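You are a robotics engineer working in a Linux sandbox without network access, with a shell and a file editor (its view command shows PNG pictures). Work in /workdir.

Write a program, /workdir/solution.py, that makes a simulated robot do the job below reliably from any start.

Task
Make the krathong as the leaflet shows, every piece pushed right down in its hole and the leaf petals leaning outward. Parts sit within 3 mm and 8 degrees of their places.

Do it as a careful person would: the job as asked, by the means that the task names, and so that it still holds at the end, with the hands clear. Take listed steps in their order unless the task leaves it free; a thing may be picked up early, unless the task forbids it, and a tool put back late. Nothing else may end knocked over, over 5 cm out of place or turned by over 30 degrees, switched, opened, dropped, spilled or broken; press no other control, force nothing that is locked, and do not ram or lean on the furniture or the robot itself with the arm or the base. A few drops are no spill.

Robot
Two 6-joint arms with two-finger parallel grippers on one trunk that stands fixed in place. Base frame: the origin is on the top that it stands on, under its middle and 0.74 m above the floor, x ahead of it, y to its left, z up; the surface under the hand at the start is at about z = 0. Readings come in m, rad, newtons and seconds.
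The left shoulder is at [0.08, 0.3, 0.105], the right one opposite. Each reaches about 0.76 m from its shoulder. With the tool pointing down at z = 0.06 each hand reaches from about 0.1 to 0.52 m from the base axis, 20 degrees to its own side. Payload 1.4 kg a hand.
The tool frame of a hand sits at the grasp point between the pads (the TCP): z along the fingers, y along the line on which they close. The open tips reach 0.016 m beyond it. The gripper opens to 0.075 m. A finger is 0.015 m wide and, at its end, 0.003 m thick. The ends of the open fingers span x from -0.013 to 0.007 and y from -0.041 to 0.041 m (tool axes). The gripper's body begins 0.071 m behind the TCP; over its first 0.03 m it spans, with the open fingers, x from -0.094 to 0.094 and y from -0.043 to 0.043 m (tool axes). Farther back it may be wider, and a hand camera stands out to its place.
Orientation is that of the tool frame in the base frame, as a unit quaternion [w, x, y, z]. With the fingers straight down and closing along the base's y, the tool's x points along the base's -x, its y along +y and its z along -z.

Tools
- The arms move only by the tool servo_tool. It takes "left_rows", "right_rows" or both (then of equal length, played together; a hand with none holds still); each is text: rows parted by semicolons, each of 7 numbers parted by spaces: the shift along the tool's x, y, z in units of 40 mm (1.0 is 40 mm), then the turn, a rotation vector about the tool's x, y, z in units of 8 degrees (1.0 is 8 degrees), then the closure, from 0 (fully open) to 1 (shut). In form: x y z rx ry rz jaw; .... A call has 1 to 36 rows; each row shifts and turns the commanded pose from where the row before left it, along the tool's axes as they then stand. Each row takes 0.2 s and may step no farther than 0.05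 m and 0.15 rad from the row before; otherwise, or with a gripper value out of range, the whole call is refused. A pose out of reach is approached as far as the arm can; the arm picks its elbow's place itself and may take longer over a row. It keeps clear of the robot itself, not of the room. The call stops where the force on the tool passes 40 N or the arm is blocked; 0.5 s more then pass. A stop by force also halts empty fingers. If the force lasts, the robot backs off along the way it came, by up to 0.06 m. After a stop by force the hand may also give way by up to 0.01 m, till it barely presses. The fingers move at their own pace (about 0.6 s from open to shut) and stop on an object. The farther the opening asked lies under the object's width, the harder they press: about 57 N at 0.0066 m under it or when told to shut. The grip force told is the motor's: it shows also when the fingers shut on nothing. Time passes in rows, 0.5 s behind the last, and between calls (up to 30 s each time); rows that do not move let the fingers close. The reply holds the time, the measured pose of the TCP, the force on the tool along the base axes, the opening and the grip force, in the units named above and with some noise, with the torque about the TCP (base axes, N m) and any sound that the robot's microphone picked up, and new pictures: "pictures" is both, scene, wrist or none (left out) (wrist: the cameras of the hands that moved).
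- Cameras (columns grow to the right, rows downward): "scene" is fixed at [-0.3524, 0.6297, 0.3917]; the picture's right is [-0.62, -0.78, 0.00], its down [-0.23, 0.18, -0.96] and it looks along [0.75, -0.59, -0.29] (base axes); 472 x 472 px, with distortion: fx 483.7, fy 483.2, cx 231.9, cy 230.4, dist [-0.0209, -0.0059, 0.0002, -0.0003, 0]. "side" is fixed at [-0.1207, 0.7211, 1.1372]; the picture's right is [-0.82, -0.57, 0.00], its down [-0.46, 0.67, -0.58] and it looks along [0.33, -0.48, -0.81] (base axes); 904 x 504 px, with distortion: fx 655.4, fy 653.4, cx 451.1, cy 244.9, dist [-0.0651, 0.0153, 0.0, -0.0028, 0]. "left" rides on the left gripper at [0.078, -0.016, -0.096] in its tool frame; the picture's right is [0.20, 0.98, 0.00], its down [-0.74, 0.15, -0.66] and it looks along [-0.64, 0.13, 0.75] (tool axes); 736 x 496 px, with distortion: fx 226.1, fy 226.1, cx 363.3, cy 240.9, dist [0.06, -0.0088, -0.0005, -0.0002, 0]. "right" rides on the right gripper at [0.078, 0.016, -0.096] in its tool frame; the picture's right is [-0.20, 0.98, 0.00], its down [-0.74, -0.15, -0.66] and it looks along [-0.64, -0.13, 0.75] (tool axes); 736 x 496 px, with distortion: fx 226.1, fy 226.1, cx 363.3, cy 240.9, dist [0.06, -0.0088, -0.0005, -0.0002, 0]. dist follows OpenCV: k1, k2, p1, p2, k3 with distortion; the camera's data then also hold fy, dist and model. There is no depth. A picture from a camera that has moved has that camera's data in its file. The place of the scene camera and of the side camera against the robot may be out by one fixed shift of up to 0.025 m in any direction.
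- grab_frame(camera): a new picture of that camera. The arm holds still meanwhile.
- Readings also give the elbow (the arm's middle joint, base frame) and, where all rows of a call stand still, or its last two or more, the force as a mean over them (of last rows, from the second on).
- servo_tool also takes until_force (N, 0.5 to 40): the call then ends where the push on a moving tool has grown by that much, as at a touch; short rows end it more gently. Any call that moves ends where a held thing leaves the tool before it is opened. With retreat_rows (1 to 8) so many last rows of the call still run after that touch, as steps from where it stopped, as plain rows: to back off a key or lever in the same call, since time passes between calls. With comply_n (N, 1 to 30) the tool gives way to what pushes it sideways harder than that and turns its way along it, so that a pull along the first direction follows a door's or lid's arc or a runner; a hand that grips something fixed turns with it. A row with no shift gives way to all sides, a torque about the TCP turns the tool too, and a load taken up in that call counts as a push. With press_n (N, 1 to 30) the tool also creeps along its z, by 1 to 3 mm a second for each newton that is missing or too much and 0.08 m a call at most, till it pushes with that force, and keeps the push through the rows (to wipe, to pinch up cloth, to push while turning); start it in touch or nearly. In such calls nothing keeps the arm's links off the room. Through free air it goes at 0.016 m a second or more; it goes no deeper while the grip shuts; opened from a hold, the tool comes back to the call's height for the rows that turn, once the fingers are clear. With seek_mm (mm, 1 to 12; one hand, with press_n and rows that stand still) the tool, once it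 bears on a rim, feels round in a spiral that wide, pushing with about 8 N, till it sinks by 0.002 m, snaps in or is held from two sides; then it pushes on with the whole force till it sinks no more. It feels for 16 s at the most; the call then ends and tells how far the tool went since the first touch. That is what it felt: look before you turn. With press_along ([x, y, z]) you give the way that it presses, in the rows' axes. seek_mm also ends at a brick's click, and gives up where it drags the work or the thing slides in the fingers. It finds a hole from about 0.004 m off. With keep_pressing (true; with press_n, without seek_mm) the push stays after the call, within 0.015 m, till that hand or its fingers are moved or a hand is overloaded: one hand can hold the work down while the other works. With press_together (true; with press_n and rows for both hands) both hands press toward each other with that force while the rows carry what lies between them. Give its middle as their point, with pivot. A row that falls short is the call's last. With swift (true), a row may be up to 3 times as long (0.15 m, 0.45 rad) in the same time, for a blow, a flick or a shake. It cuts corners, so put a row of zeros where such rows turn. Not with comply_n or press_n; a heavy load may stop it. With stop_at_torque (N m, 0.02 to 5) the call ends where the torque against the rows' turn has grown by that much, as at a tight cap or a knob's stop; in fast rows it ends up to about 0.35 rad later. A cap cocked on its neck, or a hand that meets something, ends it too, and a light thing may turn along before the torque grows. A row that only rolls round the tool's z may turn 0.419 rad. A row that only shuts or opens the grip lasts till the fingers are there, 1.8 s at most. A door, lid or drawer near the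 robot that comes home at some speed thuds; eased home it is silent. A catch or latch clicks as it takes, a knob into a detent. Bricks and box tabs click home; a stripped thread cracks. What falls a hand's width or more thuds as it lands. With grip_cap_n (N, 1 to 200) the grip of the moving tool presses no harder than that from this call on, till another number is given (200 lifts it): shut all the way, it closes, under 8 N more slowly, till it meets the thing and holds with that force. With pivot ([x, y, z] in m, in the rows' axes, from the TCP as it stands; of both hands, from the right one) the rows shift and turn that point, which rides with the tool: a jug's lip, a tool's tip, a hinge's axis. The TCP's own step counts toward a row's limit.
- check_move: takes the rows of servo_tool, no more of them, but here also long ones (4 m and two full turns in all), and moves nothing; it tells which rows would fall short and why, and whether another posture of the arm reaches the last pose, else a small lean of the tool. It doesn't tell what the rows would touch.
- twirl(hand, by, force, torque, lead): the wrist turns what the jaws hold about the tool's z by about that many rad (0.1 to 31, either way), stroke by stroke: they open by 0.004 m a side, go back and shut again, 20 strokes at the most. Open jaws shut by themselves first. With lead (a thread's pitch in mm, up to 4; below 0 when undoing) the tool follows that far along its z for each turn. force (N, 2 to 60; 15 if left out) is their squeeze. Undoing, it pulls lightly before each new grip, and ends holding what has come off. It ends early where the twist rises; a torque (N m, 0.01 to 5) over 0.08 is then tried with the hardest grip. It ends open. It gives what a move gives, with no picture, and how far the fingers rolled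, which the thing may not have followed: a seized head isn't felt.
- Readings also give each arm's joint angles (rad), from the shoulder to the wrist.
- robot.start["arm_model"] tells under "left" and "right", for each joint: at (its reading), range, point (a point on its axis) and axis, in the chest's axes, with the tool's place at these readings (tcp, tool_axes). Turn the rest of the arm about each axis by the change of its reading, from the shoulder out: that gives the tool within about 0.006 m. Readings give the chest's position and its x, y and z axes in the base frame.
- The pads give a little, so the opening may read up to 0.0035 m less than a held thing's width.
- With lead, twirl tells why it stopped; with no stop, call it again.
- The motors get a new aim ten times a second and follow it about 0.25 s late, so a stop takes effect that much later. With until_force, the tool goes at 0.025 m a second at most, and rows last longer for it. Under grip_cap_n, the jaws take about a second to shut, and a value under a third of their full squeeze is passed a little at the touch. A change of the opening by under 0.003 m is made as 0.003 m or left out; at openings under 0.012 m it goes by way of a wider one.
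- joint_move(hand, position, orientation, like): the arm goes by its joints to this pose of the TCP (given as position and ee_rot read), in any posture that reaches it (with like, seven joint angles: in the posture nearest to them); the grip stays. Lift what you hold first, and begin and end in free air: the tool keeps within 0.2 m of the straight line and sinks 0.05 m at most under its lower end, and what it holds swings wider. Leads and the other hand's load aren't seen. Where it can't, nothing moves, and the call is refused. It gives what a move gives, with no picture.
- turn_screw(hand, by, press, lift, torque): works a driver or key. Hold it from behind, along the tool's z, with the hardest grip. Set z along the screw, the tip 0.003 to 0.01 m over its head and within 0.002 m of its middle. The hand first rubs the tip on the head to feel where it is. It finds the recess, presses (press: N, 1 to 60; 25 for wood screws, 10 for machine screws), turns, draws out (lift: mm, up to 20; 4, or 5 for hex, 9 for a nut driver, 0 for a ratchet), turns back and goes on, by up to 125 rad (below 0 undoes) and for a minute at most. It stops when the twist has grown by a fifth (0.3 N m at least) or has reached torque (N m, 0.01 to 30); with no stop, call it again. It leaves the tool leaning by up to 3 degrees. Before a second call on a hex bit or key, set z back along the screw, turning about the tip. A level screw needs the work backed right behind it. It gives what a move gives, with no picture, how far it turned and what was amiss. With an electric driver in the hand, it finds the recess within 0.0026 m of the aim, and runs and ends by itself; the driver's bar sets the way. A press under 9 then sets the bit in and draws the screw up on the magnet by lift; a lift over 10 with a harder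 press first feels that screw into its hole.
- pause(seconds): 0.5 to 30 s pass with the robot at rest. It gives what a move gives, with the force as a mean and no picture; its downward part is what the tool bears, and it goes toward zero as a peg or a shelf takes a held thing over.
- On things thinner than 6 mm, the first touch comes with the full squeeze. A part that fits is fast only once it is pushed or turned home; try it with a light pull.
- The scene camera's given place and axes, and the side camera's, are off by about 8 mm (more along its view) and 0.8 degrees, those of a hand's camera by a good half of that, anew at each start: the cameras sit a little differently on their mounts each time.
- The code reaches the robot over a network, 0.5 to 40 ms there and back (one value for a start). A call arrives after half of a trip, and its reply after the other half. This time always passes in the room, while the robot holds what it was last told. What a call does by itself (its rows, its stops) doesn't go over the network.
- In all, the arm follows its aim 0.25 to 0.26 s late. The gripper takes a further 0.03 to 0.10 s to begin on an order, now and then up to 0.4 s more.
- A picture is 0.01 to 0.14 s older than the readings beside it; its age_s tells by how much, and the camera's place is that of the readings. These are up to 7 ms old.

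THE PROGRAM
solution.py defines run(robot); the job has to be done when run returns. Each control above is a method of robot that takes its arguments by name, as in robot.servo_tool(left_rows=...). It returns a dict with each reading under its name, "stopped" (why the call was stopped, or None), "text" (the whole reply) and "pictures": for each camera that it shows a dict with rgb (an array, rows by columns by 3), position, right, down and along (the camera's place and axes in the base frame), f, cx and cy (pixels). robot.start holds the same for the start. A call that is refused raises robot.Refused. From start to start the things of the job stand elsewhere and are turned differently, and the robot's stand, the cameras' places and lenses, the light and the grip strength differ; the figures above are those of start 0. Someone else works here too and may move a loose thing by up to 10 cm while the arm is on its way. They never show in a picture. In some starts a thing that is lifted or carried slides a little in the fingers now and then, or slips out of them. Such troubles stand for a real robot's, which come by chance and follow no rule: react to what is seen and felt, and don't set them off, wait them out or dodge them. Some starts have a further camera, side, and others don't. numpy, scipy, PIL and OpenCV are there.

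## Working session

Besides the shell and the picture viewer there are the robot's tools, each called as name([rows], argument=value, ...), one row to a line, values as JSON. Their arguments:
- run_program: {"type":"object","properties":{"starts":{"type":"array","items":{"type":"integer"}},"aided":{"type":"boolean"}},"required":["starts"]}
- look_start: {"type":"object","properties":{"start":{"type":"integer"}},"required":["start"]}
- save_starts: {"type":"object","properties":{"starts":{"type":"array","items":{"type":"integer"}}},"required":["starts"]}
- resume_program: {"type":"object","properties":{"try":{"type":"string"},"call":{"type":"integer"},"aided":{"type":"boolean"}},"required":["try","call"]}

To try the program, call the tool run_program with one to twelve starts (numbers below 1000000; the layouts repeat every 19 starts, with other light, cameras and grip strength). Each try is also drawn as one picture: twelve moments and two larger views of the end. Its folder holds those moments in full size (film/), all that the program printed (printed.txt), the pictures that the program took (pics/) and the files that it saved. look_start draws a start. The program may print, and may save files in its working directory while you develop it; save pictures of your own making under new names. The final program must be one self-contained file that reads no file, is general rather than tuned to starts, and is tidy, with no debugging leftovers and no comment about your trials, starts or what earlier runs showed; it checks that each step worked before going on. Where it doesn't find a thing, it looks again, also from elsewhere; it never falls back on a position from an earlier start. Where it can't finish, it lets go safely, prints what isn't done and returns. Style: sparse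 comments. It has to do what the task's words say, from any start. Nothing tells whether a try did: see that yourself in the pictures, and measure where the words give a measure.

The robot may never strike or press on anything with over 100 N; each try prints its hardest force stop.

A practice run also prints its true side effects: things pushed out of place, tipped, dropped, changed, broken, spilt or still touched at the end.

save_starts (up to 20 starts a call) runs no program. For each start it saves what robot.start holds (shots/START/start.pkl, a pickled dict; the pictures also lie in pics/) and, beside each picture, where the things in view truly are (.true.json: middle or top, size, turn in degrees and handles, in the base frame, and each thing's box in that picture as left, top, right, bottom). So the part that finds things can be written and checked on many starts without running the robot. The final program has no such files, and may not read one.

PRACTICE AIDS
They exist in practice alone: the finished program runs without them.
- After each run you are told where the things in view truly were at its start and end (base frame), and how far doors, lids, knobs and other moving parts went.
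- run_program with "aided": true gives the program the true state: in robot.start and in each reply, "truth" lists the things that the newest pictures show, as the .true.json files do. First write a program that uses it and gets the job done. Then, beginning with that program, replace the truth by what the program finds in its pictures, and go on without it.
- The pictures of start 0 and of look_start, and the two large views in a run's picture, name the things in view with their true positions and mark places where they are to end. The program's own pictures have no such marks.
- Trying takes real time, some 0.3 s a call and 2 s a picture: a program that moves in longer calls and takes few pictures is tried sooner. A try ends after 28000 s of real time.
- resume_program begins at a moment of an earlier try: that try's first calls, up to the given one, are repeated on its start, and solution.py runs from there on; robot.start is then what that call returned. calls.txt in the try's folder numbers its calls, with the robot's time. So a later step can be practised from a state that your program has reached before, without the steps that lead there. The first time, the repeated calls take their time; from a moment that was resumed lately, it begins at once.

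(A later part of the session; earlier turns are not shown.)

```bash
cd /workdir; cat prog/e_see.py prog/f_find.py
```

```text
# ---------------------------------------------------------------- finding the base, and the arms' own errors

def level_grid(centre, half, step):
    ticks = np.arange(-half, half, step)
    return centre + ticks[:, None, None] * EX + ticks[:, None] * EY


def dark_spots(view, centre, half, step=0.6 * MM):
    """Places and areas of the dark spots that have a pale, even rim."""
    grid = level_grid(centre, half, step)
    grey = view.colour(view.pixel(grid))[..., :2].mean(-1)
    ground = cv2.morphologyEx(cv2.GaussianBlur(grey, (0, 0), 1.6), cv2.MORPH_CLOSE, np.ones((27, 27)))
    labels = ndimage.label(grey < 0.68 * ground)[0]
    spots = []
    for k, (rows, columns) in enumerate(ndimage.find_objects(labels), 1):
        around = np.s_[max(rows.start - 6, 0):rows.stop + 6, max(columns.start - 6, 0):columns.stop + 6]
        spot = np.uint8(labels[around] == k)
        area = spot.sum() * step ** 2
        if 4e-6 < area < 260e-6:
            rim = cv2.dilate(spot, np.ones((9, 9))) > cv2.dilate(spot, np.ones((5, 5)))
            rim = grey[around][rim]
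            if len(rim) and np.percentile(rim, 5) > max(0.65 * np.median(rim), 25):
                spots.append([*grid[around][spot > 0].mean(0), area])
    return np.array(spots).reshape(-1, 4)


def locate_base(view, guess, half):
    """The base's pose as this picture alone shows it, turned like the guess; None if it isn't in sight."""
    holes = np.array([T[:3, 3] for _, T in HOLES])
    areas = np.array([ConvexHull(MOUTHS[kind][:, :2]).volume for kind, _ in HOLES])
    spots = dark_spots(view, guess[:3, 3], half)
    turns = turn(EZ, heading(guess[:, 0]) + DEG * np.arange(-60, 60, 2))
    best = 6.0, None, None
    for centre in spots[spots[:, 3] > 50e-6, :3]:
        near = spots[norm(spots[:, :3] - centre) < 0.12]
        for scale in np.arange(0.8, 1.3, 0.03) if len(near) > 8 else ():
            miss = norm(centre + scale * (holes @ turns.swapaxes(1, 2))[:, :, None] - near[:, :3])
            miss += np.abs(np.log(near[:, 3] / scale ** 2 / areas[:, None])) > 0.9
            score = np.exp(-(miss.min(2) / (5 * MM)) ** 2).sum(1)
            k = np.argmax(score)
            if score[k] > best[0]:
                best = score[k], pose(turns[k], centre), (near[miss[k].argmin(1), :3], miss[k].min(1) < 8 * MM)
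    if best[1] is None:
        return None
    T, (found, paired) = best[1:]
    uv = view.pixel(found[paired])
    x = optimize.least_squares(lambda x: (view.pixel(apply(T @ twist(x), holes[paired])) - uv).ravel(), np.zeros(6),
                               loss='soft_l1', f_scale=0.5, x_scale=np.repeat([0.01, 0.05], 3)).x
    return T @ twist(x)


def locate_rack(views, side):
    """The rack on this side: the pale oblong of its board first, then its edges and holes."""
    step = 4 * MM
    grid = level_grid([0.33, 0.3 * SIDE[side], BOARD[2]], 0.38, step)
    P, votes, count = grid.reshape(-1, 3), 0, 0
    for view in views:
        red, green, blue = view.colour(view.pixel(P)).T + 1
        seen = view.sees(P) & (green < 1.04 * red) & (norm(P - view.eye()) < 0.55)
        votes, count = votes + seen * np.tanh((green / red - 0.82) / 0.04), count + seen
    pale = np.float32(votes / (count + 1)).reshape(grid.shape[:2])
    pale[grid[..., 1] * SIDE[side] < -0.02] = 0
    best = -np.inf, None
    for R in turn(EZ, DEG * np.arange(-20, 21, 2)):
        beyond = (np.abs(level_grid(0, 0.24, step) @ R)[..., :2] - BOARD[:2]).max(-1)
        score = cv2.filter2D(pale, -1, np.where(beyond < 0, 0.3 + (beyond > -0.02), -1.0 * (beyond < 0.02)))
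        if score.max() > best[0]:
            best = score.max(), pose(R, P[score.argmax()] * [1, 1, 0])
    rack = Holder(rack_shape(side), rack_holes(side), best[1], ((0.01, 0.01, 0.001), (0.001, 0.001, 0.05)))
    matches = fit(views, [rack], reaches=(7, 4, 3, 2), fixed=[view.node for view in views])
    return rack if agreement(matches, rack, within=2)[0] > 0.2 else None


def sighting(view, landmark, T, others=()):
    """The landmark's pose in the camera's frame, fitted from T on, with its covariance; None if it fits badly."""
    thing = Thing(landmark.shape, T, (8 * MM, 3 * DEG))
    share, count = agreement(fit([view], [thing], others, (5, 3, 2, 1.5), [view.node]), thing)
    if share < 0.55 or count < 50:
        return None
    return SimpleNamespace(view=view, landmark=landmark, T=inv(view.camera()) @ thing.T, cover=thing.node.cover)


def adjoint(T):
    R = T[:3, :3]
    return np.block([[R, np.cross(T[:3, 3], R.T).T], [np.zeros((3, 3)), R]])


def calibrate(arms, sightings):
    """Finds the arms' errors, and the places of the landmarks on the table, that explain the sightings."""
    landmarks = list({s.landmark: None for s in sightings})
    play = np.diag(np.repeat([0.6 * MM, 0.15 * DEG], 3) ** 2)
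    whiten = []
    for s in sightings:
        A = adjoint(inv(s.view.mount @ s.T))
        whiten.append(np.linalg.inv(np.linalg.cholesky(s.cover + A @ play @ A.T)))
    whiten, seen = np.array(whiten), np.array([s.T for s in sightings])
    q, which = np.array([s.view.q for s in sightings]), [landmarks.index(s.landmark) for s in sightings]
    starts = np.array([landmark.T for landmark in landmarks])
    n = len(arms) * len(ERROR_SPREAD)

    def unpack(x):
        moves = x[n:].reshape(-1, 3)
        return (x[:n].reshape(len(arms), -1) * ERROR_SPREAD,
                starts @ pose(turn(EZ, 0.1 * moves[:, 2]), 0.02 * moves * [1, 1, 0]))

    def misses(x):
        errors, places = unpack(x)
        cameras = np.zeros(seen.shape)
        for arm, error in zip(arms, errors):
            own = np.array([s.view.arm is arm for s in sightings])
            cameras[own] = arm.tool(q, error)[own] @ arm.mount(error)
        miss = (whiten @ untwist(inv(cameras @ seen) @ places[which])[..., None])[..., 0]
        return np.r_[(miss / (1 + (miss ** 2).sum(1, keepdims=True) / 20) ** 0.25).ravel(), x[:n], 0.2 * x[n:]]

    start = np.r_[np.ravel([arm.error / ERROR_SPREAD for arm in arms]), np.zeros(3 * len(landmarks))]
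    errors, places = unpack(optimize.least_squares(misses, start, max_nfev=12).x)
    for arm, error in zip(arms, errors):
        arm.error = error
    for landmark, T in zip(landmarks, places):
        landmark.node = Node(T)


def meet(eye_a, ray_a, eye_b, ray_b):
    """Where two rays pass nearest to each other, and by what angle they miss."""
    d, c = eye_b - eye_a, (ray_a * ray_b).sum(-1)
    u, v = (ray_a * d).sum(-1), (ray_b * d).sum(-1)
    s, t = (u - c * v) / (1 - c * c + 1e-9), (c * u - v) / (1 - c * c + 1e-9)
    a, b = eye_a + s[:, None] * ray_a, eye_b + t[:, None] * ray_b
    return (a + b) / 2, np.where((s > 0.05) & (t > 0.05) & (c < 0.99), norm(a - b) / np.abs(s + t), 1)


def feature_points(views):
    """Places of the details ahead that two pictures have in common."""
    sift, found, points = cv2.SIFT_create(2500, contrastThreshold=0.012), [], [np.zeros((0, 3))]
    for view in views:
        keys, codes = sift.detectAndCompute(cv2.cvtColor(view.rgb, cv2.COLOR_RGB2GRAY), None)
        rays = view.ray([key.pt for key in keys])
        k = view.sees(view.eye() + 0.3 * rays) & (rays[:, 0] > 0.1)
        if k.any():
            found.append((view.eye(), rays[k], unit(np.sqrt(codes[k])).astype(np.float32)))
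    for (eye_a, rays_a, codes_a), (eye_b, rays_b, codes_b) in itertools.combinations(found, 2):
        alike = codes_a @ codes_b.T
        a = np.flatnonzero(alike.argmax(0)[alike.argmax(1)] == np.arange(len(alike)))
        b = alike.argmax(1)[a]
        P, miss = meet(eye_a, rays_a[a], eye_b, rays_b[b])
        points.append(P[(miss < 0.004) & (alike[a, b] > 0.88)])
    return np.vstack(points)


def locate_leaflet(views):
    """The leaflet and the room behind it: a steep plane full of details that faces the robot."""
    P = feature_points(views)
    P = P[(np.abs(P - [0.6, 0, 0.2]) < [0.22, 0.6, 0.17]).all(1)]
    if len(P) < 60:
        return None
    a, b, c = P[RNG.integers(len(P), size=(3, 4000))]
    normals = unit(np.cross(b - a, c - a))
    normals *= -np.sign(normals[:, :1])
    counts = [(np.abs((P - p) @ n) < 5 * MM).sum() * (n[0] < -0.6 and 0 < n[2] < 0.7) for p, n in zip(a, normals)]
    k = np.argmax(counts)
    P = P[np.abs((P - a[k]) @ normals[k]) < 6 * MM]
    if counts[k] < 50:
        return None
    normal = np.linalg.svd(P - P.mean(0), full_matrices=False)[2][2]
    T = pose(frame(normal * -np.sign(normal[0]), EZ), P.mean(0))
    P = apply(inv(T), P)
    P = P[cKDTree(P).query(P, 8)[0][:, -1] < 0.04]
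    low, high = P[:, 1].min() - 0.03, P[:, 1].max() + 0.03
    ground = -T[2, 3] / T[2, 0]
    return Thing(Shape([Solid(box((ground, low, -0.2), (ground + 0.34, high, 3 * MM)))]), T)


# ---------------------------------------------------------------- finding the pieces

MAIN_TINT = {'petal': 'green', 'marigold': 'orange', 'amaranth': 'purple', 'candle': 'yellow', 'incense': 'red'}
FLOWERS, STICKS = ('marigold', 'amaranth'), ('candle', 'incense')
SURE = {'petal': 0.62, 'marigold': 0.55, 'amaranth': 0.55, 'candle': 0.55, 'incense': 0.42}


class Piece(Thing):
    def __init__(self, kind, T, spread=(6 * MM, 12 * DEG)):
        super().__init__(piece_shape(kind), T, spread)
        self.kind, self.quality, self.upright = kind, 1.0, False

    @property
    def centre(self):
        return apply(self.T, self.shape.hull.centre)

    @property
    def sure(self):
        return self.quality > SURE[self.kind]

    def overlaps(self, other):
        inner = apply(self.T, probes(self.kind)[0])
        return isinstance(other, Piece) and (norm(self.centre - other.centre) < 9 * MM
                                             or (other.distance(inner) < 0).mean() > 0.4)


def votes(views, P, tints, partly=0.0):
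    """The share of the pictures in which each point shows each tint; another piece's tint counts partly."""
    table = np.array([[1.0 if name == tint else partly * (name in MAIN_TINT.values()) for tint in tints] for name in TINTS])
    total, count = np.zeros((len(P), len(tints))), np.full((len(P), 1), 0.4)
    for view in views:
        seen = view.tint_at(P)
        weight = ((seen != TINTS.index('hidden')) * np.minimum(0.3 / norm(P - view.eye()), 1) ** 3)[:, None]
        total += weight * table[seen]
        count += weight
    return total / count


def best_views(views, point, count, things=()):
    """The nearest pictures that show the point."""
    around = point + 0.015 * np.eye(4, 3)
    ranked = sorted((norm(view.eye() - point), k) for k, view in enumerate(views) if view.sees(around, things).sum() > 2)
    return [views[k] for n, (far, k) in enumerate(ranked[:count]) if n < 3 or far < 1.7 * ranked[0][0]]


@functools.lru_cache(None)
def probes(kind):
    """Points just inside a piece's parts, with their tints and weights."""
    points, tints, weights = [], [], []
    for solid in piece_shape(kind).solids:
        if solid.colour in TINTS:
            inner = solid.points.mean(0) + (solid.points - solid.points.mean(0)) * (0.8 if solid.radius > 6 * MM else 0.3)
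            if kind in STICKS:
                inner = along(solid.points[:, 2].min().clip(0) * EZ, solid.points[:, 2].max() * EZ, 2 * MM)
            chosen = [inner.mean(0)]
            for _ in range(int(solid.radius / (3 * MM))):
                chosen.append(inner[cdist(inner, chosen).min(1).argmax()])
            points += chosen
            tints += [solid.colour] * len(chosen)
            weights += [len(chosen) ** -0.6] * len(chosen)
    return np.array(points), tints, np.array(weights) / sum(weights)


def clearance(P, things):
    """How far points are from the table and the things."""
    return gaps(P, 0.0, things)


def ground_under(spot, things):
    column = spot * [1, 1, 0] + np.arange(100, -1, -1)[:, None] * 0.5 * MM * EZ
    return column[np.argmax(clearance(column, things) <= 0)]


def likely_poses(views, kind, spot, known, count=5):
    """Poses round the spot at which the piece rests on something, and its parts show their tints in the pictures."""
    points, tints, weights = probes(kind)
    names, main = sorted(set(tints)), points[np.array(tints) == MAIN_TINT[kind]].mean(0)
    corners = piece_shape(kind).points[::1 if kind == 'petal' else 3]
    step, cells = 2.2 * MM, int((min(norm(corners - main).max(), 0.06) + 0.018) / (2.2 * MM))
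    grid = spot + step * np.moveaxis(np.mgrid[-cells:cells + 1, -cells:cells + 1, -cells:cells + 1], 0, -1)
    free, field = clearance(grid, known), np.zeros(grid.shape[:3] + (len(names),), np.float32)
    field[free > -2 * MM] = votes(views, grid[free > -2 * MM], names, 0.5)
    field = ndimage.gaussian_filter(field, (0.6, 0.6, 0.6, 0))
    which = [names.index(tint) for tint in tints]

    def cell(T, P):
        return tuple(np.moveaxis(np.rint((apply(T, P) - spot) / step).astype(int).clip(-cells, cells) + cells, -1, 0))

    def merit(T):
        lowest = free[cell(T, corners)].min(-1)
        return field[(*cell(T, points), which)] @ weights - 25 * (np.abs(lowest) - 2.5 * MM).clip(0, 0.01)

    n = 24000 if kind == 'petal' else 6000
    R = (turn(EZ, RNG.uniform(-np.pi, np.pi, n)) @ turn(EX, RNG.normal(np.pi / 2, 0.6, n))
         @ turn(EZ, np.pi * RNG.integers(2, size=n) + RNG.normal(0, 0.6, n)))
    T = pose(R, RNG.normal(spot, 8 * MM, (n, 3)) - R @ main)
    if kind == 'petal':
        bud, odds = points[tints.index('white')], field[..., names.index('white')].ravel().astype(float) ** 8 + 1e-12
        T[::2, :3, 3] = grid.reshape(-1, 3)[RNG.choice(len(odds), n // 2, p=odds / odds.sum())] - R[::2] @ bud
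    T = T[norm(apply(T, main) - spot) < 0.03]
    for keep, scale in ((400, 1), (300, 0.7), (200, 0.5), (150, 0.4), (100, 0.3), (100, 0.2), (100, 0.15)):
        T = T[np.argsort(-merit(T))[:keep]]
        moves = RNG.normal(size=(len(T), 16, 6)) * np.repeat([3 * MM, 12 * DEG], 3) * scale
        moves[:, 0] = 0
        pivots = pose(p=points[RNG.integers(len(points), size=(len(T), 16))])
        T = T[:, None] @ pivots @ twist(moves) @ inv(pivots)
        T = T[np.arange(len(T)), merit(T).argmax(1)]
    chosen = []
    for each in T[np.argsort(-merit(T))]:
        if merit(each) > 0.35 and all(differ(kind, each, other) for other in chosen):
            chosen.append(each)
    return chosen[:count]


def differ(kind, A, B):
    far, wide = gap(A, B)
    return far > 8 * MM or (wide if kind == 'petal' else norm(A[:3, 2] - B[:3, 2])) > 0.45


def turned_over(T):
    """The pose of a petal that has the same outline but shows its other face."""
    return T @ pose(turn(unit([0, 0.24, 1]), np.pi))


def quality(matches, piece):
    """How well a piece's parts and marks lie on the edges: each colour counts by the root of its length."""
    parts = np.array([agreement(matches, piece, [colour]) for colour in np.unique(piece.shape.colours)])
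    return parts[:, 0] @ np.sqrt(parts[:, 1]) / (np.sqrt(parts[:, 1]).sum() + 1)


def fitted(views, kind, T, others, upright=False):
    """A piece moved from T onto the pictures' edges. Its quality is less where it lacks its tint, floats or sinks."""
    piece = Piece(kind, T, ((4 * MM, 4 * MM, 0.5 * MM), (DEG, DEG, 4 * DEG)) if upright else (6 * MM, 12 * DEG))
    piece.quality = quality(fit(views, [piece], others, (5, 3, 2, 1.5), [view.node for view in views]), piece)
    piece.upright = upright
    if kind != 'incense':
        piece.quality -= max(0.4 - tint_share(views, piece), 0)
    if not upright:
        resting = piece.shape.solids[-1] if kind in FLOWERS else piece.shape
        sunk, floating = (clearance(apply(piece.T, part.points), others).min() for part in (piece.shape, resting))
        piece.quality -= 0.05 + 30 * (max(-sunk - 3 * MM, 0) + max(floating - 3 * MM, 0))
    return piece


def tint_share(views, piece):
    points, tints, _ = probes(piece.kind)
    tint = MAIN_TINT[piece.kind]
    return votes(views, apply(piece.T, points[np.array(tints) == tint]), [tint]).mean()


def piece_in(views, kind, hole, known):
    """The piece that stands in a hole, if there seems to be one."""
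    views = best_views(views, hole[:3, 3] + 0.025 * EZ, 9, known)
    poses = [hole, hole @ pose(turn(EZ, np.pi))][:1 + (kind == 'petal')]
    tries = [fitted(views, kind, T, known, True) for T in poses
             if len(views) > 1 and (kind == 'incense' or tint_share(views, Piece(kind, T)) > 0.4)]
    return max(tries, key=lambda piece: piece.quality, default=None)


def piece_at(views, kind, spot, known):
    """The piece that best explains what the pictures show at the spot."""
    views, tries = best_views(views, spot + 5 * MM * EZ, 9, [thing for thing in known if isinstance(thing, Holder)]), []
    if len(views) < 2:
        return None
    if kind in FLOWERS:
        ground = ground_under(spot, [thing for thing in known if isinstance(thing, Holder)])
        for R in (np.eye(3), turn(EX, np.pi)):
            tries.append(fitted(views, kind, pose(R, ground - (piece_shape(kind).points @ R[2]).min() * EZ), known, True))
            if tries[-1].quality > SURE[kind] + 0.15:
                return tries[-1]
    for T in likely_poses(views, kind, spot, known):
        tries.append(fitted(views, kind, T, known))
        if kind == 'petal':
            tries.append(fitted(views, kind, turned_over(tries[-1].T), known))
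        if max(piece.quality for piece in tries) > SURE[kind] + 0.1:
            break
    return max(tries, key=lambda piece: piece.quality, default=None)


def find_pieces(views, kind, count, P, known):
    """Up to so many pieces of a kind that lie among the points and are not known yet; the clearest are taken first."""
    found, tree = [], cKDTree(P)

    def claim():
        for view in views:
            view.claim([thing for thing in known + found if isinstance(thing, Piece)])

    def take(piece, least):
        if piece and piece.quality > least and not any(piece.overlaps(other) for other in known + found):
            found.append(piece)
            claim()

    claim()
    for rack in known:
        for name, T in rack.holes if isinstance(rack, Holder) else ():
            if name == kind and len(found) < count and tree.query((rack.T @ T)[:3, 3])[0] < 0.01:
                take(piece_in(views, kind, rack.T @ T, known + found), SURE[kind])
    if len(found) < count:
        P = P[votes(views, P, [MAIN_TINT[kind]])[:, 0] > 0.25]
        around = cKDTree(P).query_ball_point(P, 13 * MM)
    for least in (SURE[kind], 0.3):
        untried = np.ones(len(P), bool)
        for _ in range(2 * (count - len(found)) + 2):
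            if len(found) == count:
                break
            share = votes(views, P, [MAIN_TINT[kind]])[:, 0] * untried
            if not (share > 0.3).any():
                break
            spot = P[np.argmax([(share[near] ** 4).sum() for near in around] * (share > 0.3))]
            piece = piece_at(views, kind, spot, known + found)
            take(piece, least)
            untried &= norm(P - spot) > 20 * MM
    return found
```

```bash
cd /workdir; cat prog/g_scout.py prog/h_plan.py
```

```text
# ---------------------------------------------------------------- the map of the table

COUNTS = Counter(kind for kind, _ in HOLES)
HOLDER_PLAY = (2 * MM, 2 * MM, 0.3 * MM), (0.05 * DEG, 0.05 * DEG, 0.5 * DEG)


def post(y):
    return block((-0.5, y, 0), (0.3, 0.95, 1))


def lattice(low, high, step):
    return np.stack(np.meshgrid(*map(np.arange, low, high, np.broadcast_to(step, 3)), indexing='ij'), -1).reshape(-1, 3)


class Scout(Rig):
    """Looks the table over, and keeps a map of what is on it."""

    def __init__(self, robot):
        super().__init__(robot)
        self.base, self.racks, self.loose, self.seated = None, [], [], {}
        self.views, self.sightings = [], []
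        # Where things may be before the cameras have shown them.
        self.backdrop = [post(0.47), block((0.47, -0.8, 0), (0.9, 0.7, 0.33))]
        self.unseen = [block((0.12, -0.8, 0), (0.7, 0.7, 0.15))]

    def holders(self):
        return [self.base] * bool(self.base) + self.racks

    def things(self, but=None):
        return [thing for thing in self.holders() + list(self.seated.values()) + self.loose if thing is not but]

    def obstacles(self, but=None):
        return STAND + self.backdrop + self.unseen + self.things(but)

    def rise(self):
        for arm in self.arms:
            self.play(arm, arm.q - np.outer(np.linspace(0.05, 0.45, 6), np.eye(6)[1]))
        for arm in self.arms:
            self.travel(arm, PARK)

    def recalibrate(self):
        calibrate(self.arms, self.sightings)
        for view in self.views:
            view.renew()

    def balance(self, view, T):
        """Sets the camera's gains so that the base's top has its known colour."""
        P = apply(T, np.vstack([ring(r * MM, n=30) for r in range(12, 72, 5)]))
        view.arm.gains *= np.float32(BASE_COLOUR / np.median(view.colour(view.pixel(P[view.sees(P)])), 0))

    def study_base(self, arm, count=6):
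        """Looks at the base from postures as unlike as can be, and learns the arm's errors from that."""
        postures = []
        for attempt in range(count + 8):
            guess = self.base.T if self.base else pose(p=(0.3, -0.02, BASE_TOP))
            q = self.viewpoints(arm, guess[:3, 3], (0.22, 0.32) if postures else (0.3, 0.35),
                                (45 if postures else 62, 90))
            rim = apply(guess, ring(0.09 if postures else 0.17))
            worth = self.in_sight(arm, q, rim).mean(1) ** 3
            if postures:
                worth *= cdist(q, postures, w=[2, 2, 2, 1, 1, 0.4]).min(1)
            try:
                self.travel(arm, q[np.argmax(worth)])
            except Setback:
                continue
            view = self.look(arm)
            self.views.append(view)
            T = locate_base(view, guess, 0.15 if postures else 0.27)
            if T is None:
                continue
            base = self.base or Holder(base_shape(), HOLES, pose(turn(EZ, heading(T[:, 0])), [*T[:2, 3], BASE_TOP]))
            seen = sighting(view, base, T)
            if seen:
                if not postures:
                    self.balance(view, T)
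                self.base = base
                postures.append(arm.q)
                self.sightings.append(seen)
                self.recalibrate()
            if len(postures) == count:
                return
        raise Setback('the base was not found')

    def survey(self, arm, points, count, distance, earlier=(), hiding=()):
        """Pictures that, with the earlier ones, show the points from several sides."""
        def sharpness(rays):
            return np.minimum(distance[0] * 1.2 / norm(rays), 1) ** 1.5

        views = []
        for _ in range(count + 3):
            q = self.viewpoints(arm, points, distance, (35, 90)) if len(views) < count else []
            if not len(q):
                break
            eyes = (arm.tool(q) @ arm.mount())[:, :3, 3]
            rays = points - eyes[:, None]
            worth = self.in_sight(arm, q, points) * sharpness(rays)
            for thing in hiding:
                worth *= [~thing.crossed(eye, points) for eye in eyes]
            for view in [*earlier, *views]:
                old = points - view.eye()
                alike = np.exp(-(norm(unit(rays) - unit(old)) / 0.4) ** 2)
                worth *= 1 - view.sees(points) * sharpness(old) * (0.4 + 0.55 * alike)
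            try:
                self.travel(arm, q[np.argmax(worth.sum(1))])
            except Setback:
                continue
            views.append(self.look(arm))
        return views

    def field(self, step, heights=(0.02, 0.021)):
        """Points over the table where pieces may be."""
        P = lattice((0.08, -0.72, heights[0]), (0.58, 0.66, heights[1]), step)
        for thing in self.backdrop[:3] if self.racks else ():
            P = P[thing.distance(P * [1, 1, 0] + 5 * MM * EZ) > 0]
        return P[np.min([norm(P - foot(hand)) for hand in SIDE], 0) < 0.57]

    def sweep(self, arm, count, earlier=()):
        P = self.field(0.04)
        P = P[(P[:, 1] * SIDE[arm.hand] > -0.04) & (np.abs(norm(P - foot(arm.hand)) - 0.32) < 0.23)]
        views = self.survey(arm, P, count, (0.24, 0.34), earlier)
        self.travel(arm, PARK)
        return views

    def find_racks(self, views):
        racks = [locate_rack([view for view in views if view.arm is arm], arm.hand) for arm in self.arms]
        if None in racks:
            return False
        self.racks = racks
        edge = apply(racks[0].T, racks[0].shape.points)[:, 1].max()
        basket = block((BOARD[0] + 8 * MM, -0.25, 0), (0.45, BOARD[1], 0.15), racks[1].T)
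        far = min(rack.T[0, 3] for rack in racks) + BOARD[0]
        self.backdrop = [post(edge + 0.12), basket, locate_leaflet(views) or block((far, -0.3, 0), (0.9, 0.4, 0.33))]
        return True

    def align(self, views, reaches=(5, 3, 2, 1.5)):
        """Fits the pictures' poses and the holders' to each other."""
        for holder in self.holders():
            holder.node.reset(holder.T, HOLDER_PLAY)
        return fit(views, self.holders(), self.things(), reaches)

    def missing(self, kind):
        known = list(self.seated.values()) + [arm.held for arm in self.arms if arm.held] + self.loose
        return COUNTS[kind] - sum(piece.kind == kind and piece.sure for piece in known)

    def update(self, views, P):
        """Fits the map's pieces among the points to the pictures, and looks there for those that are missing."""
        tree = cKDTree(P)
        for piece in sorted(self.loose, key=lambda piece: -piece.quality):
            showing = best_views(views, piece.centre, 9, self.holders())
            if len(showing) > 1 and tree.query(piece.centre)[0] < 0.015:
                self.loose.remove(piece)
                piece = fitted(showing, piece.kind, piece.T, self.things(), piece.upright)
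                self.loose += [piece] * piece.sure
        for kind in COUNTS:
            if self.missing(kind):
                self.loose += find_pieces(views, kind, self.missing(kind), P, self.things())
                doubtful = sorted((piece for piece in self.loose if piece.kind == kind and not piece.sure),
                                  key=lambda piece: -piece.quality)
                self.loose = [piece for piece in self.loose if piece not in doubtful[self.missing(kind):]]

    def look_closer(self, spot, radius=0.06, count=4):
        """Takes new pictures of a place from near by, and maps it anew."""
        points = spot + ring(0.5 * radius, 0.01, 6)
        views = []
        for arm in sorted(self.arms, key=lambda arm: norm(foot(arm.hand) - spot)):
            if len(views) < 3:
                views += self.survey(arm, points, count, (0.1 + radius, 0.18 + radius), views, self.holders())
        if len(views) > 1:
            self.align(views)
            P = self.field((4 * MM, 4 * MM, 6 * MM), (4 * MM, 0.08))
            self.update(views, P[norm((P - spot)[:, :2]) < radius])

    def search(self, views):
        self.align(views, (8, 4, 2, 1.5))
        self.update(views, self.field((5 * MM, 5 * MM, 6 * MM), (4 * MM, 0.07)))
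        self.unseen = []
        for piece in list(self.loose):
            if piece in self.loose and not piece.sure:
                self.look_closer(piece.centre)

    def look_around(self):
        self.rise()
        for arm in self.arms:
            self.study_base(arm)
            self.views += self.sweep(arm, 5)
        for _ in range(3):
            found = self.find_racks(self.views)
            for arm in self.arms:
                self.views += self.sweep(arm, 4, self.views)
            if found:
                break
        else:
            raise Setback('the racks were not found')
        for _ in range(2):
            seen = (sighting(view, holder, holder.T) for view in self.views for holder in self.holders())
            self.sightings = [each for each in seen if each]
            self.recalibrate()
        self.find_racks(self.views)
        self.search(self.views)


# ---------------------------------------------------------------- ways to hold a piece

class Grip:
    """A part that is taken by its sides: their ends in y and z, its width and the opening to ask, in mm."""

    def __init__(self, start, end, width, tight=0.0, cap=200):
        self.width, self.tight, self.cap = width * MM, tight * MM, cap
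        self.wide = max(self.width + 8 * MM, 18 * MM)
        self.line = along(MM * np.array([0, *start]), MM * np.array([0, *end]), 1.5 * MM)


# The first grip of a kind is the one to set it with; the second is for handing it over.
# Leaves and blossoms are soft, so the jaws stop a little under their width.
GRIPS = {'petal': [Grip((0.2, 2), (2.8, 26), 46.5, 41), Grip((0, -16), (0, 0), 20, 17.5)],
         'marigold': [Grip((0, 12), (0, 18), 36, 31.5), Grip((0, -16), (0, 0), 6.2, cap=6)],
         'amaranth': [Grip((0, 11), (0, 17), 25, 21), Grip((0, -16), (0, -1), 5.1, cap=6)],
         'candle': [Grip((0, 44), (0, 56), 12.8, cap=15)], 'incense': [Grip((0, 66), (0, 80), 3.6, cap=15)]}
PAD = np.array([-0.5 * MM, 0, FINGER[0, 0]])
HOVER, DEPTH = 40 * MM, 17 * MM
HANDOVER, HOPELESS = 2.0, 7.0
# The farther a part of the hand is from its tips, the more room it wants.
MARGINS = np.minimum(0.06 * norm(hand_balls('left', 0)[:, :3] - PAD), 5 * MM)


def beyond(excess):
    """A cost that rises steeply past a limit."""
    return 3 * np.maximum(excess, 0) / MM


def crowding(room, weight=1.0):
    near = np.exp(-(room - MARGINS).clip(-5 * MM) / (2.5 * MM)).sum(-1)
    return weight * np.log1p(0.1 * near) + beyond(-(room - 0.3 * MARGINS).min(-1) - 0.7 * MM)


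def strain(q, least=0.03):
    return 0.5 * np.exp(-(slack(q) - least).clip(0) / 0.08) + 60 * (least - slack(q)).clip(0)


def ball_gaps(balls, T, thing):
    P = apply(T, balls[..., :3])
    return thing.distance(P.reshape(-1, 3)).reshape(P.shape[:2]) - balls[..., 3]


def in_pads(P):
    """How far points in the tool's frame lie inside the pads' outline."""
    x, z = P[..., 0], P[..., 2]
    back = np.interp(-z, -FINGER[:, 0], FINGER[:, 1])
    return np.min([FINGER[0, 0] - z, FINGER_FRONT - x, 0.8 * (x - back), z + 0.03], 0)


def grasp_cost(kind, site, G, width):
    """What speaks against tool poses G in the piece's frame, closing along its x from this opening."""
    grip, shape, back = GRIPS[kind][site], piece_shape(kind), inv(G)
    hold = np.min([np.sort(in_pads(apply(back, grip.line + s * grip.width / 2 * EX)))[:, -3:].mean(1) for s in (-1, 1)], 0)
    free = ball_gaps(hand_balls('left', width), G, shape).min(1)
    wider = shape.rows[np.abs(shape.rows[:, 0, 0]) > grip.width / 2 + MM, 0]
    foul = in_pads(apply(back, wider)).max(1, initial=-1.0)
    aside, askew = apply(back, grip.line.mean(0))[:, 1], 1 - G[:, 0, 1] ** 2
    return (1.2 * np.exp(-hold.clip(0) / (2.5 * MM)) + beyond(MM - hold) + 2 * np.exp(-free.clip(0) / (1.5 * MM))
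            + beyond(MM - free) + 2 * np.exp(foul.clip(None, 0) / (1.5 * MM)) + beyond(foul + MM)
            + 9 * askew + (aside / (6 * MM)) ** 2)


@functools.lru_cache(None)
def grasps(kind, site):
    """Square grasps from all sides, each at the best place on the part, and their costs."""
    grip = GRIPS[kind][site]
    leans = np.arange(-180, 180, 7.5) if kind == 'petal' else np.arange(0, 181, 10.0)
    leans = leans[np.abs(leans) < (181 if site else 115)] * DEG
    depth, face, lean = map(np.ravel, np.meshgrid(MM * np.array([2.5, 5, 9]), (1, -1), leans))
    R = turn(EX, lean) @ frame(-EZ, face[:, None] * EY)
    G = pose(R, grip.line[:, None] - (R @ (PAD - depth[:, None] * EZ)[..., None])[..., 0])
    cost = np.array([grasp_cost(kind, site, each, grip.wide) for each in G])
    cost += (norm(grip.line - grip.line.mean(0))[:, None] / 0.025) ** 2
    G, cost = G[cost.argmin(0), np.arange(len(R))], cost.min(0)
    return G[cost < 3], cost[cost < 3]


def spins(kind):
    """Turns about a piece's axis that leave it the same."""
    return pose(turn(EZ, DEG * np.arange(0, 1 if kind == 'petal' else 360, 15)))


def squared(kind, G):
    """Tool poses in the frame of a round piece, with that frame turned so that they close along its x."""
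    if kind == 'petal':
        return G
    G = pose(turn(EZ, -heading(G[..., :3, 1]))) @ G
    return pose(turn(EZ, np.pi * (G[..., 1, 2] < 0))) @ G


@functools.lru_cache(None)
def piece_balls(kind):
    balls = []
    for solid in piece_shape(kind).solids:
        P = lattice(solid.points.min(0), solid.points.max(0), MM)
        inside = -solid.distance(P)
        while (inside > 0).any():
            k = inside.argmax()
            balls.append([*P[k], inside[k] + MM])
            inside[norm(P - P[k]) < inside[k] + 6 * MM] = 0
    return np.array(balls)


def load_of(kind, T):
    balls = piece_balls(kind)
    return np.c_[apply(T, balls[:, :3]), balls[:, 3]]


class Planner(Scout):
    """Chooses grasps, holes, and places where the hands meet."""

    def __init__(self, robot):
        super().__init__(robot)
        self.failed = []

    def load(self, arm):
        return load_of(arm.held.kind, arm.held.node.T) if arm.held else None

    def free_holes(self, kind):
        return [k for k, (name, _) in enumerate(HOLES) if name == kind and k not in self.seated]

    def hole(self, k):
        return self.base.T @ HOLES[k][1]

    def in_hole(self, piece):
        tip = apply(piece.T, -12 * MM * EZ)[None]
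        return piece.T[2, 2] > 0.9 and any(holder.distance(tip)[0] < -2 * MM for holder in self.holders())

    def rate(self, arm, T, width, things, rise=None, limit=HOPELESS):
        """What it costs to stand at these tool poses, to come and go along the fingers, and to rise so far."""
        shape, T = T.shape[:-2], T.reshape(-1, 4, 4)
        stands = [(T, 0.03, 1), (backed(T, 0.012), -0.02, 0.3), (backed(T, HOVER), -0.14, 0.3)]
        stands += [] if rise is None else [(shifted(T, rise), 0.01, 0.3)]
        cost, postures, width = np.zeros(len(T)), [], np.broadcast_to(width, len(T))
        for poses, least, weight in stands:
            postures.append(arm.joints(poses))
            cost += strain(postures[-1], least) * (0.4 + 0.6 * weight)
        for q, (_, _, weight) in zip(postures, stands):
            k = cost < limit
            if k.any():
                cost[k] += crowding(self.room(arm, q[k].clip(Q_LOW, Q_HIGH), width[k], things, each=True), weight)
        for old in self.failed:
            far, wide = gap(T, old)
            cost += 1.5 * np.exp(-far / 0.03 - wide / 0.4)
        return np.where(cost < limit, cost, np.inf).reshape(shape)

    def rate_setting(self, arm, kind, G):
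        """The cost of setting a piece held in each of these ways, for each free hole and each turn about its axis."""
        holes = np.array([self.hole(k) for k in self.free_holes(kind)])
        T = holes[:, None] @ spins(kind) @ G[:, None, None]
        cost = self.rate(arm, T, GRIPS[kind][0].wide, self.obstacles(), (DEPTH + 12 * MM) * EZ, 3.5)
        return cost + 0.8 * (1 + G[:, 2, 2, None, None])

    def outlook(self, kind):
        """For each arm, the least cost of setting with each square grasp, and in each hole."""
        G, cost = grasps(kind, 0)
        tables = {arm: self.rate_setting(arm, kind, G).min(2) + 0.5 * cost[:, None] for arm in self.arms}
        return {arm: SimpleNamespace(grasps=table.min(1), holes=table.min(0)) for arm, table in tables.items()}

    def onward(self, arm, kind, site, outlook):
        """What is still to pay once this arm has the piece, for each square grasp of the site."""
        own, other = outlook[arm].grasps, outlook[self.other(arm)].grasps
        if site:
            return np.full(len(grasps(kind, site)[0]), min(HANDOVER + other.min(), 4 * HANDOVER))
        return np.minimum(own, min(2 * HANDOVER + own.min() if len(GRIPS[kind]) > 1 else np.inf, 3.5 * HANDOVER))

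    def plan_pick(self, piece, arm, site, outlook, rounds):
        """The best way for this arm to take the piece at this site: square grasps first, then small changes to them."""
        kind, others = piece.kind, self.obstacles(piece)
        grip, square = GRIPS[kind][site], grasps(kind, site)[0]
        onward = self.onward(arm, kind, site, outlook)
        rise = (DEPTH + 3 * MM) * piece.T[:3, 2] if self.in_hole(piece) else None
        weights = np.array([1, 1, 1, 40])

        def judge(T, width):
            cost = self.rate(arm, T, width, others, rise, 90)
            k = np.flatnonzero(np.isfinite(cost))
            G = squared(kind, inv(piece.T) @ T[k])
            cost[k] += grasp_cost(kind, site, G, width[k]) if len(k) else 0
            total = cost.copy()
            total[k] += onward[cdist((G * weights).reshape(-1, 16), (square * weights).reshape(-1, 16)).argmin(1)]
            return cost, total

        T = (piece.T @ spins(kind)[:, None] @ square).reshape(-1, 4, 4)
        width = np.full(len(T), grip.wide)
        cost, total = judge(T, width)
        for scale in np.geomspace(1.5, 0.25, rounds):
            best = np.argsort(total)[:24]
            k = np.repeat(best[np.isfinite(total[best])], 16)
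            if not len(k):
                break
            moves = scale * RNG.normal(size=(len(k), 6)) * np.repeat([1.5 * MM, 7 * DEG], 3) * (RNG.random((len(k), 6)) < 0.6)
            moves[::16] = 0
            T = T[k] @ pose(p=PAD) @ twist(moves) @ pose(p=-PAD)
            width = (width[k] + moves[:, 1] * RNG.normal(0, 2, len(k))).clip(max(grip.width + 3 * MM, 14 * MM), grip.wide + 8 * MM)
            cost, total = judge(T, width)
            keep = total.reshape(-1, 16).argmin(1) + np.arange(0, len(k), 16)
            T, width, cost, total = T[keep], width[keep], cost[keep], total[keep]
        k = total.argmin()
        lifted = load_of(kind, shifted(piece.T, 8 * MM * EZ))
        covered = gaps(lifted[:, :3], lifted[:, 3], [other for other in self.loose if other is not piece]).min() < -MM
        return SimpleNamespace(piece=piece, arm=arm, site=site, G=inv(piece.T) @ T[k], width=width[k], risk=cost[k],
                               cost=total[k] + 3 * covered + 3 * (not piece.sure))

    def choose(self, kind):
        """The cheapest way to take one of the loose pieces of a kind; None if there is no safe one."""
        outlook = self.outlook(kind)
        rough = [self.plan_pick(piece, arm, site, outlook, 0) for piece in self.loose if piece.kind == kind
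                 for arm in self.arms for site in range(len(GRIPS[kind]))]
        best = None
        for plan in sorted((plan for plan in rough if np.isfinite(plan.cost)), key=lambda plan: plan.cost):
            if best and plan.cost - 0.9 * plan.risk > best.cost or best and best.risk < 2.2:
                continue
            plan = self.plan_pick(plan.piece, plan.arm, plan.site, outlook, 4 if plan.risk < 2 else 12)
            if plan.risk < HOPELESS and (not best or plan.cost < best.cost):
                best = plan
        return best

    def plan_handover(self, giver):
        """A grasp for the other hand, and postures for both in which the piece changes hands."""
        kind, site, taker = giver.held.kind, 1 - giver.site, self.other(giver)
        given, taken = GRIPS[kind][giver.site], GRIPS[kind][site]
        turns = spins(kind)[::2]
        G, cost = grasps(kind, site)
        cost = np.tile(cost + self.onward(taker, kind, site, self.outlook(kind)), len(turns))
        G, held = (turns[:, None] @ G).reshape(-1, 4, 4), inv(giver.held.node.T)
        for width, back in itertools.product((given.width, given.wide), (0, 0.015)):
            ours = hand_balls(giver.hand, width)
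            ours = Balls(apply(held, ours[:, :3]), ours[:, 3] + 2 * MM)
            cost += crowding(ball_gaps(hand_balls(taker.hand, taken.wide), backed(G, back), ours) - MARGINS, 0.4)
        count = 8000
        places = pose(rot(unit(RNG.normal(size=(count, 3))) * np.pi * RNG.random((count, 1)) ** 0.4),
                      RNG.uniform((0.17, -0.22, 0.1), (0.45, 0.22, 0.24), (count, 3)))

        def ease(arm, grasp):
            return sum(strain(arm.joints(places @ backed(grasp, back)), 0.1) for back in (0, HOVER))

        price = 6 * places[:, 2, 3] + (norm((places - self.base.T)[:, :2, 3]) < 0.12) + ease(giver, held)
        places, price, obstacles = places[price < 3.5], price[price < 3.5], self.obstacles()
        for k in np.argsort(cost)[:40]:
            total = price + ease(taker, G[k])
            for n in np.argsort(total)[:15]:
                ours, theirs = (arm.joints(np.array([backed(places[n] @ T, back) for back in (0, HOVER)]))
                                for arm, T in ((giver, held), (taker, G[k])))
                if (cost[k] < HOPELESS + 3 and total[n] < 4
                        and self.room(giver, ours, given.wide, obstacles, self.load(giver)).min() > 2 * ROOM
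                        and self.room(taker, theirs, taken.wide, obstacles).min() > 2 * ROOM
                        and self.apart(giver, ours[0], taker, theirs[0]) > 2.5 * ROOM):
                    return SimpleNamespace(site=site, G=G[k], giver=ours[0], taker=theirs[1], cost=cost[k])
        return None

    def apart(self, arm, q, other, other_q):
        """The gap between either arm's links and the other arm."""
        (a, ra), (b, rb) = arm.balls(q[None], OPEN), other.balls(other_q[None], OPEN)
        between = cdist(a[0], b[0]) - ra[:, None] - rb
        return min(between[:LINKS].min(), between[:, :LINKS].min())
```

```bash
cd /workdir; cat dev/devlib.py dev/survey.py mk.sh tmp/hd.py tmp/t22.py tmp/fake.py tmp/truth.py
```

```text
"""Practice-only helpers: plain dumps of what the program saw."""
import pickle, time, traceback, cv2, numpy as np
import core as C
np.set_printoptions(precision=2, suppress=True, linewidth=170)
def png(rgb): return cv2.imencode('.png', np.ascontiguousarray(rgb), [cv2.IMWRITE_PNG_COMPRESSION, 1])[1]
def plain_start(start):
    s = dict(start); s['pictures'] = {h: dict(start['pictures'][h]) for h in ('left', 'right')}
    return s
class Recorder:
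    """Mixin: notes every picture with both arms' readings."""
    def look(self, arm):
        view = super().look(arm)
        view.note = dict(hand=arm.hand, q={a.hand: a.q for a in self.arms}, width={a.hand: a.width for a in self.arms})
        self.__dict__.setdefault('shots', []).append(dict(view.note, png=png(view.rgb)))
        return view
def state(S):
    """The map as plain data."""
    return dict(start=plain_start(S.robot.start), error={a.hand: a.error for a in S.arms}, gains={a.hand: a.gains for a in S.arms},
                mount={a.hand: a.given_mount for a in S.arms},
                base=S.base.T if S.base else None, racks=[r.T for r in S.racks], backdrop=[(b.shape.points, b.T) for b in S.backdrop],
                loose=[(p.kind, p.T, p.quality, p.upright) for p in S.loose], seated={k: (p.kind, p.node.T) for k, p in S.seated.items()},
                held={a.hand: a.held and (a.held.kind, a.held.node.T, a.site) for a in S.arms},
                q={a.hand: a.q for a in S.arms}, aim={a.hand: a.aim for a in S.arms}, asked={a.hand: a.asked for a in S.arms},
                extra={k: getattr(S, k) for k in getattr(S, 'KEEP', ())}, lag={a.hand: getattr(a, 'lag', None) for a in S.arms})
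def set_state(S, d):
    for a in S.arms:
        a.error, a.gains, a.given_mount = d['error'][a.hand], d['gains'][a.hand], d['mount'][a.hand]
        a.q, a.aim, a.asked = d['q'][a.hand], d['aim'][a.hand], d['asked'][a.hand]
        if d['lag'][a.hand] is not None: a.lag = d['lag'][a.hand]
    S.base = C.Holder(C.base_shape(tuple(sorted(d['seated']))), C.HOLES, d['base']); S.unseen = []
    S.racks = [C.Holder(C.rack_shape(s), C.rack_holes(s), T) for s, T in zip(C.SIDE, d['racks'])]
    S.backdrop = [C.Thing(C.Shape([C.Solid(P)]), T) for P, T in d['backdrop']]; S.loose = []
    for kind, T, quality, upright in d['loose']:
        S.loose.append(C.Piece(kind, T)); S.loose[-1].quality, S.loose[-1].upright = quality, upright
    for k, (kind, T) in d['seated'].items():
        S.seated[k] = C.Piece(kind, T); S.seated[k].node.parent = S.base.node
    for k, v in d['extra'].items(): setattr(S, k, v)
def dump(S, name='map.pkl'):
    pickle.dump(dict(state(S), shots=S.shots, surveyed=len(S.views)), open(name, 'wb'))
def replay(S, s):
    for a in S.arms: a.q, a.width = s['q'][a.hand], s['width'][a.hand]
    a = getattr(S, s['hand']); o = S.other(a)
    return C.View(a, cv2.imdecode(s['png'], 1), a.blockers(3) + o.blockers())
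def restore(path, cls=None, views=True):
    d = pickle.load(open(path, 'rb'))
    class R: start = d['start']
    S = (cls or C.Scout)(R()); set_state(S, d); S.shots = d['shots']
    if views:
        V = [replay(S, s) for s in d['shots']]; S.views, S.later = V[:d['surveyed']], V[d['surveyed']:]
    for a in S.arms: a.q, a.width = d['q'][a.hand], d['asked'][a.hand]
    return S
class Logged:
    """Wraps the robot: keeps every reply, prints the stops."""
    def __init__(self, robot):
        self.robot, self.start, self.Refused, self.log = robot, robot.start, robot.Refused, []
    def __getattr__(self, name):
        def call(**k):
            r = getattr(self.robot, name)(**k)
            self.log.append((name, k, {a: b for a, b in r.items() if a not in ('pictures', 'text')}))
            why = r.get('stopped') or next((v for a, v in r.items() if 'out of reach' in a), None)
            if why:
                h = 'left' if 'left_rows' in k else 'right'
                print('  call', len(self.log), h, str(why)[:90], np.delete(r[h + '_joint angles'], 2), np.round(r[h + '_ft_force']))
            return r
        return call
from devlib import *
from core import *
class Dev(Recorder, Scout): pass
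def run(robot):
    robot = Logged(robot); S = Dev(robot); t = time.time()
    try: S.look_around()
    except Exception: traceback.print_exc()
    dump(S); pickle.dump(robot.log, open("calls.pkl", "wb"))
    print(len(S.views), len(S.shots), 'missing', [S.missing(k) for k in COUNTS], len(S.loose), 'calls', len(robot.log), '%.0f s' % (time.time() - t))
#!/bin/bash
# mk.sh [dev-file]: builds build/core.py; with a dev file, solution.py becomes that file (imports a frozen copy of core)
cd /workdir; cat prog/[a-z]_*.py > build/core.py
if [ -n "$1" ]; then v=$(date +%d%H%M%S); mkdir -p build/v$v; cp build/core.py dev/devlib.py build/v$v/
 { echo "import sys; sys.path.insert(0, '/workdir/build/v$v')"; cat "$1"; } > solution.py; echo v$v; fi
import sys,pickle,time,glob;sys.path[:0]=['/workdir/build','/workdir/tmp','/workdir/dev']
from core import *;from devlib import *;from truth import start_truth
from mont import mont
def load(n,cls=None,views=True): return restore(n if isinstance(n,str) else sorted(glob.glob(f'/workdir/runs/*_start{n}/map.pkl'))[-1],cls,views)
def ortho(views,z,x0,x1,y0,y1,step):
    X,Y=np.meshgrid(np.arange(x1,x0,-step),np.arange(y1,y0,-step),indexing='ij');P=np.stack([X,Y,0*X+z],-1).reshape(-1,3)
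    st=[]
    for v in views:
        ok=v.sees(P)&(norm(P-v.eye())<.6);c=np.full((len(P),3),np.nan,np.float32);c[ok]=v.colour(v.pixel(P[ok]));st.append(c)
    import warnings;warnings.simplefilter('ignore')
    return np.nan_to_num(np.nanmedian(st,0)).reshape(X.shape+(3,)).clip(0,255).astype(np.uint8)[...,::-1].copy()
def draw(view,things,scale=1,gamma=.7,reach=2):
    im=cv2.resize((255*((view.rgb*view.arm.gains)/255.).clip(0,1)**gamma).astype(np.uint8)[...,::-1],None,fx=scale,fy=scale,interpolation=cv2.INTER_CUBIC)
    for t in things:
        m=match(view,t,things,reach)
        if m is None: continue
        for u,w,e in zip((view.pixel(apply(t.T,m.P))+.5)*scale-.5,m.weight,m.miss): cv2.circle(im,(int(u[0]*16),int(u[1]*16)),14,(255,255,0) if w>.3 and abs(e)<1.2 else (0,0,255),-1,cv2.LINE_AA,4)
    return im
def crop(view,things,t,half=.06,n=300,gamma=.7):
    C=view.camera();d=np.asarray(t)-C[:3,3];R=frame(d,np.cross(d,EZ+[1e-3,0,0]));g=np.linspace(-half,half,n);X_,Y_=np.meshgrid(g,g)
    W=np.asarray(t)+X_[...,None]*R[:,0]+Y_[...,None]*R[:,1]
    im=cv2.remap(np.ascontiguousarray((view.rgb*view.arm.gains)[...,::-1]).astype(np.float32),view.pixel(W).astype(np.float32),None,cv2.INTER_CUBIC)
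    im=(255*(im.clip(0,255)/255.)**gamma).astype(np.uint8);ff=norm(d)*(n-1)/2/half
    for tg in things:
        m=match(view,tg,things,2)
        if m is None: continue
        p=(apply(tg.T,m.P)-C[:3,3])@R;uv=p[:,:2]/p[:,2:]*ff+(n-1)/2
        for u,w,e in zip(uv,m.weight,m.miss):
            if np.abs(u).max()<3000: cv2.circle(im,(int(round(u[0]*16)),int(round(u[1]*16))),16,(255,255,0) if w>.3 and abs(e)<1.2 else (0,0,255),-1,cv2.LINE_AA,4)
    return im
def tile(ims,cols,name='/workdir/tmp/m.png'):
    ims=list(ims)
    while len(ims)%cols: ims.append(ims[0]*0)
    cv2.imwrite(name,np.vstack([np.hstack(ims[k:k+cols]) for k in range(0,len(ims),cols)]))
def top(S,st=.002,views=None):
    im=ortho(views or S.views[::2],.008,0,.75,-.75,.7,st);px=lambda P:np.int32(np.c_[(.7-P[:,1])/st,(.75-P[:,0])/st])
    for t in S.obstacles():
        for so in t.shape.solids:
            P=apply(t.T,so.points)
            if t in S.backdrop: P=P[P[:,2]<.02] if (P[:,2]<.02).sum()>2 and abs(t.T[2,2])>.99 else P[so.points[:,2]>-.01]
            cv2.polylines(im,[cv2.convexHull(px(P))],True,(255,255,0) if getattr(t,'sure',True) else (0,0,255),1)
    return im
from hd import *
def lean(G): return round(np.degrees(np.arccos(-G[2,2])))
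def tilt(p): return np.degrees(np.arccos(p.T[2,2].clip(-1,1)))
def why(S,b):
    ob=S.obstacles(b.piece);q=b.arm.joints(b.piece.T@b.G)[None]
    each=[(S.room(b.arm,q,b.width,o,each=True)-.3*MARGINS).min() for o in [[]]+[[o] for o in ob]]
    w=int(np.argmin(each));G=squared(b.piece.kind,b.G)
    return '%.1f %s sl%.2f sk%d g%.1f'%(each[w]*1e3,'self/table' if w==0 else getattr(ob[w-1],'kind',None) or (['pole','pole','plate','plate','post','basket','leaflet','base','rackL','rackR'])[w-1],slack(q)[0],np.degrees(np.arccos(abs(G[0,1]))),grasp_cost(b.piece.kind,b.site,G[None],b.width)[0])
def say(S,b): return ' [%s(%d) %s%d:%d %.1f/%.1f %s]'%(b.piece.kind[0],tilt(b.piece),b.arm.hand[0].upper(),b.site,lean(b.G),b.risk,b.cost,why(S,b))
if __name__=='__main__':
 for n in map(int,sys.argv[1:]):
  S=load(n,Planner,False);t0=time.time();line=''
  for kind in COUNTS:
    while any(p.kind==kind for p in S.loose):
      b=S.choose(kind)
      if not b:
        O=S.outlook(kind)
        for p in S.loose:
          if p.kind==kind: line+='\n     NONE %s'%p.centre[:2].round(2)+say(S,min((S.plan_pick(p,a,s,O,12) for a in S.arms for s in range(len(GRIPS[kind]))),key=lambda b:b.risk))
        S.loose=[p for p in S.loose if p.kind!=kind];break
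      if b.risk>3 or b.cost>6: line+=say(S,b)
      S.loose.remove(b.piece)
    for k in S.free_holes(kind): S.seated[k]=Piece(kind,S.hole(k))
  print(n,'%.0fs'%(time.time()-t0),line,flush=True)
"""A kinematic stand-in for the robot: follows rows exactly, gives blank pictures."""
import pickle,numpy as np
class Fake:
    class Refused(Exception): pass
    def __init__(s,C,n):
        s.C=C;s.start=pickle.load(open(f'/workdir/shots/{n}/start.pkl','rb'));s.T={};s.w={};s.calls=0;s.rows=0
        for h in ('left','right'): s.T[h]=C.fk(h,np.delete(s.start[h+'_joint angles'],2));s.w[h]=.075
    def reply(s):
        r={'stopped':None}
        for h in s.T:
            r[h+'_position']=s.T[h][:3,3];r[h+'_joint angles']=np.insert(s.C.ik(h,s.T[h]),2,0);r[h+'_grip_width']=s.w[h];r[h+'_gripper_force']=0
        return r
    def servo_tool(s,**k):
        s.calls+=1
        for h in s.T:
            for row in k.get(h+'_rows','').split(';'):
                if not row: continue
                v=np.array(row.split(),float);x=v[:6]*np.repeat([.04,np.radians(8)],3);s.rows+=1
                assert np.linalg.norm(x[:3])<.05 and np.linalg.norm(x[3:])<.15,x
                s.T[h]=s.T[h]@s.C.twist(x);s.w[h]=.075*(1-v[6])
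        return s.reply()
    def grab_frame(s,camera): return {'pictures':{camera:s.start['pictures'][camera]}}
import json,glob,numpy as np
def start_truth(n):
    out=[]
    for f in sorted(glob.glob(f'/workdir/shots/{n%19}/pics/*.true.json')):
        d=json.load(open(f));d=d if isinstance(d,list) else d['things']
        for t in d:
            if not any(t['name']==o['name'] and np.allclose(t['centre'],o['centre'],atol=.002) for o in out): out.append(t)
    return out
```

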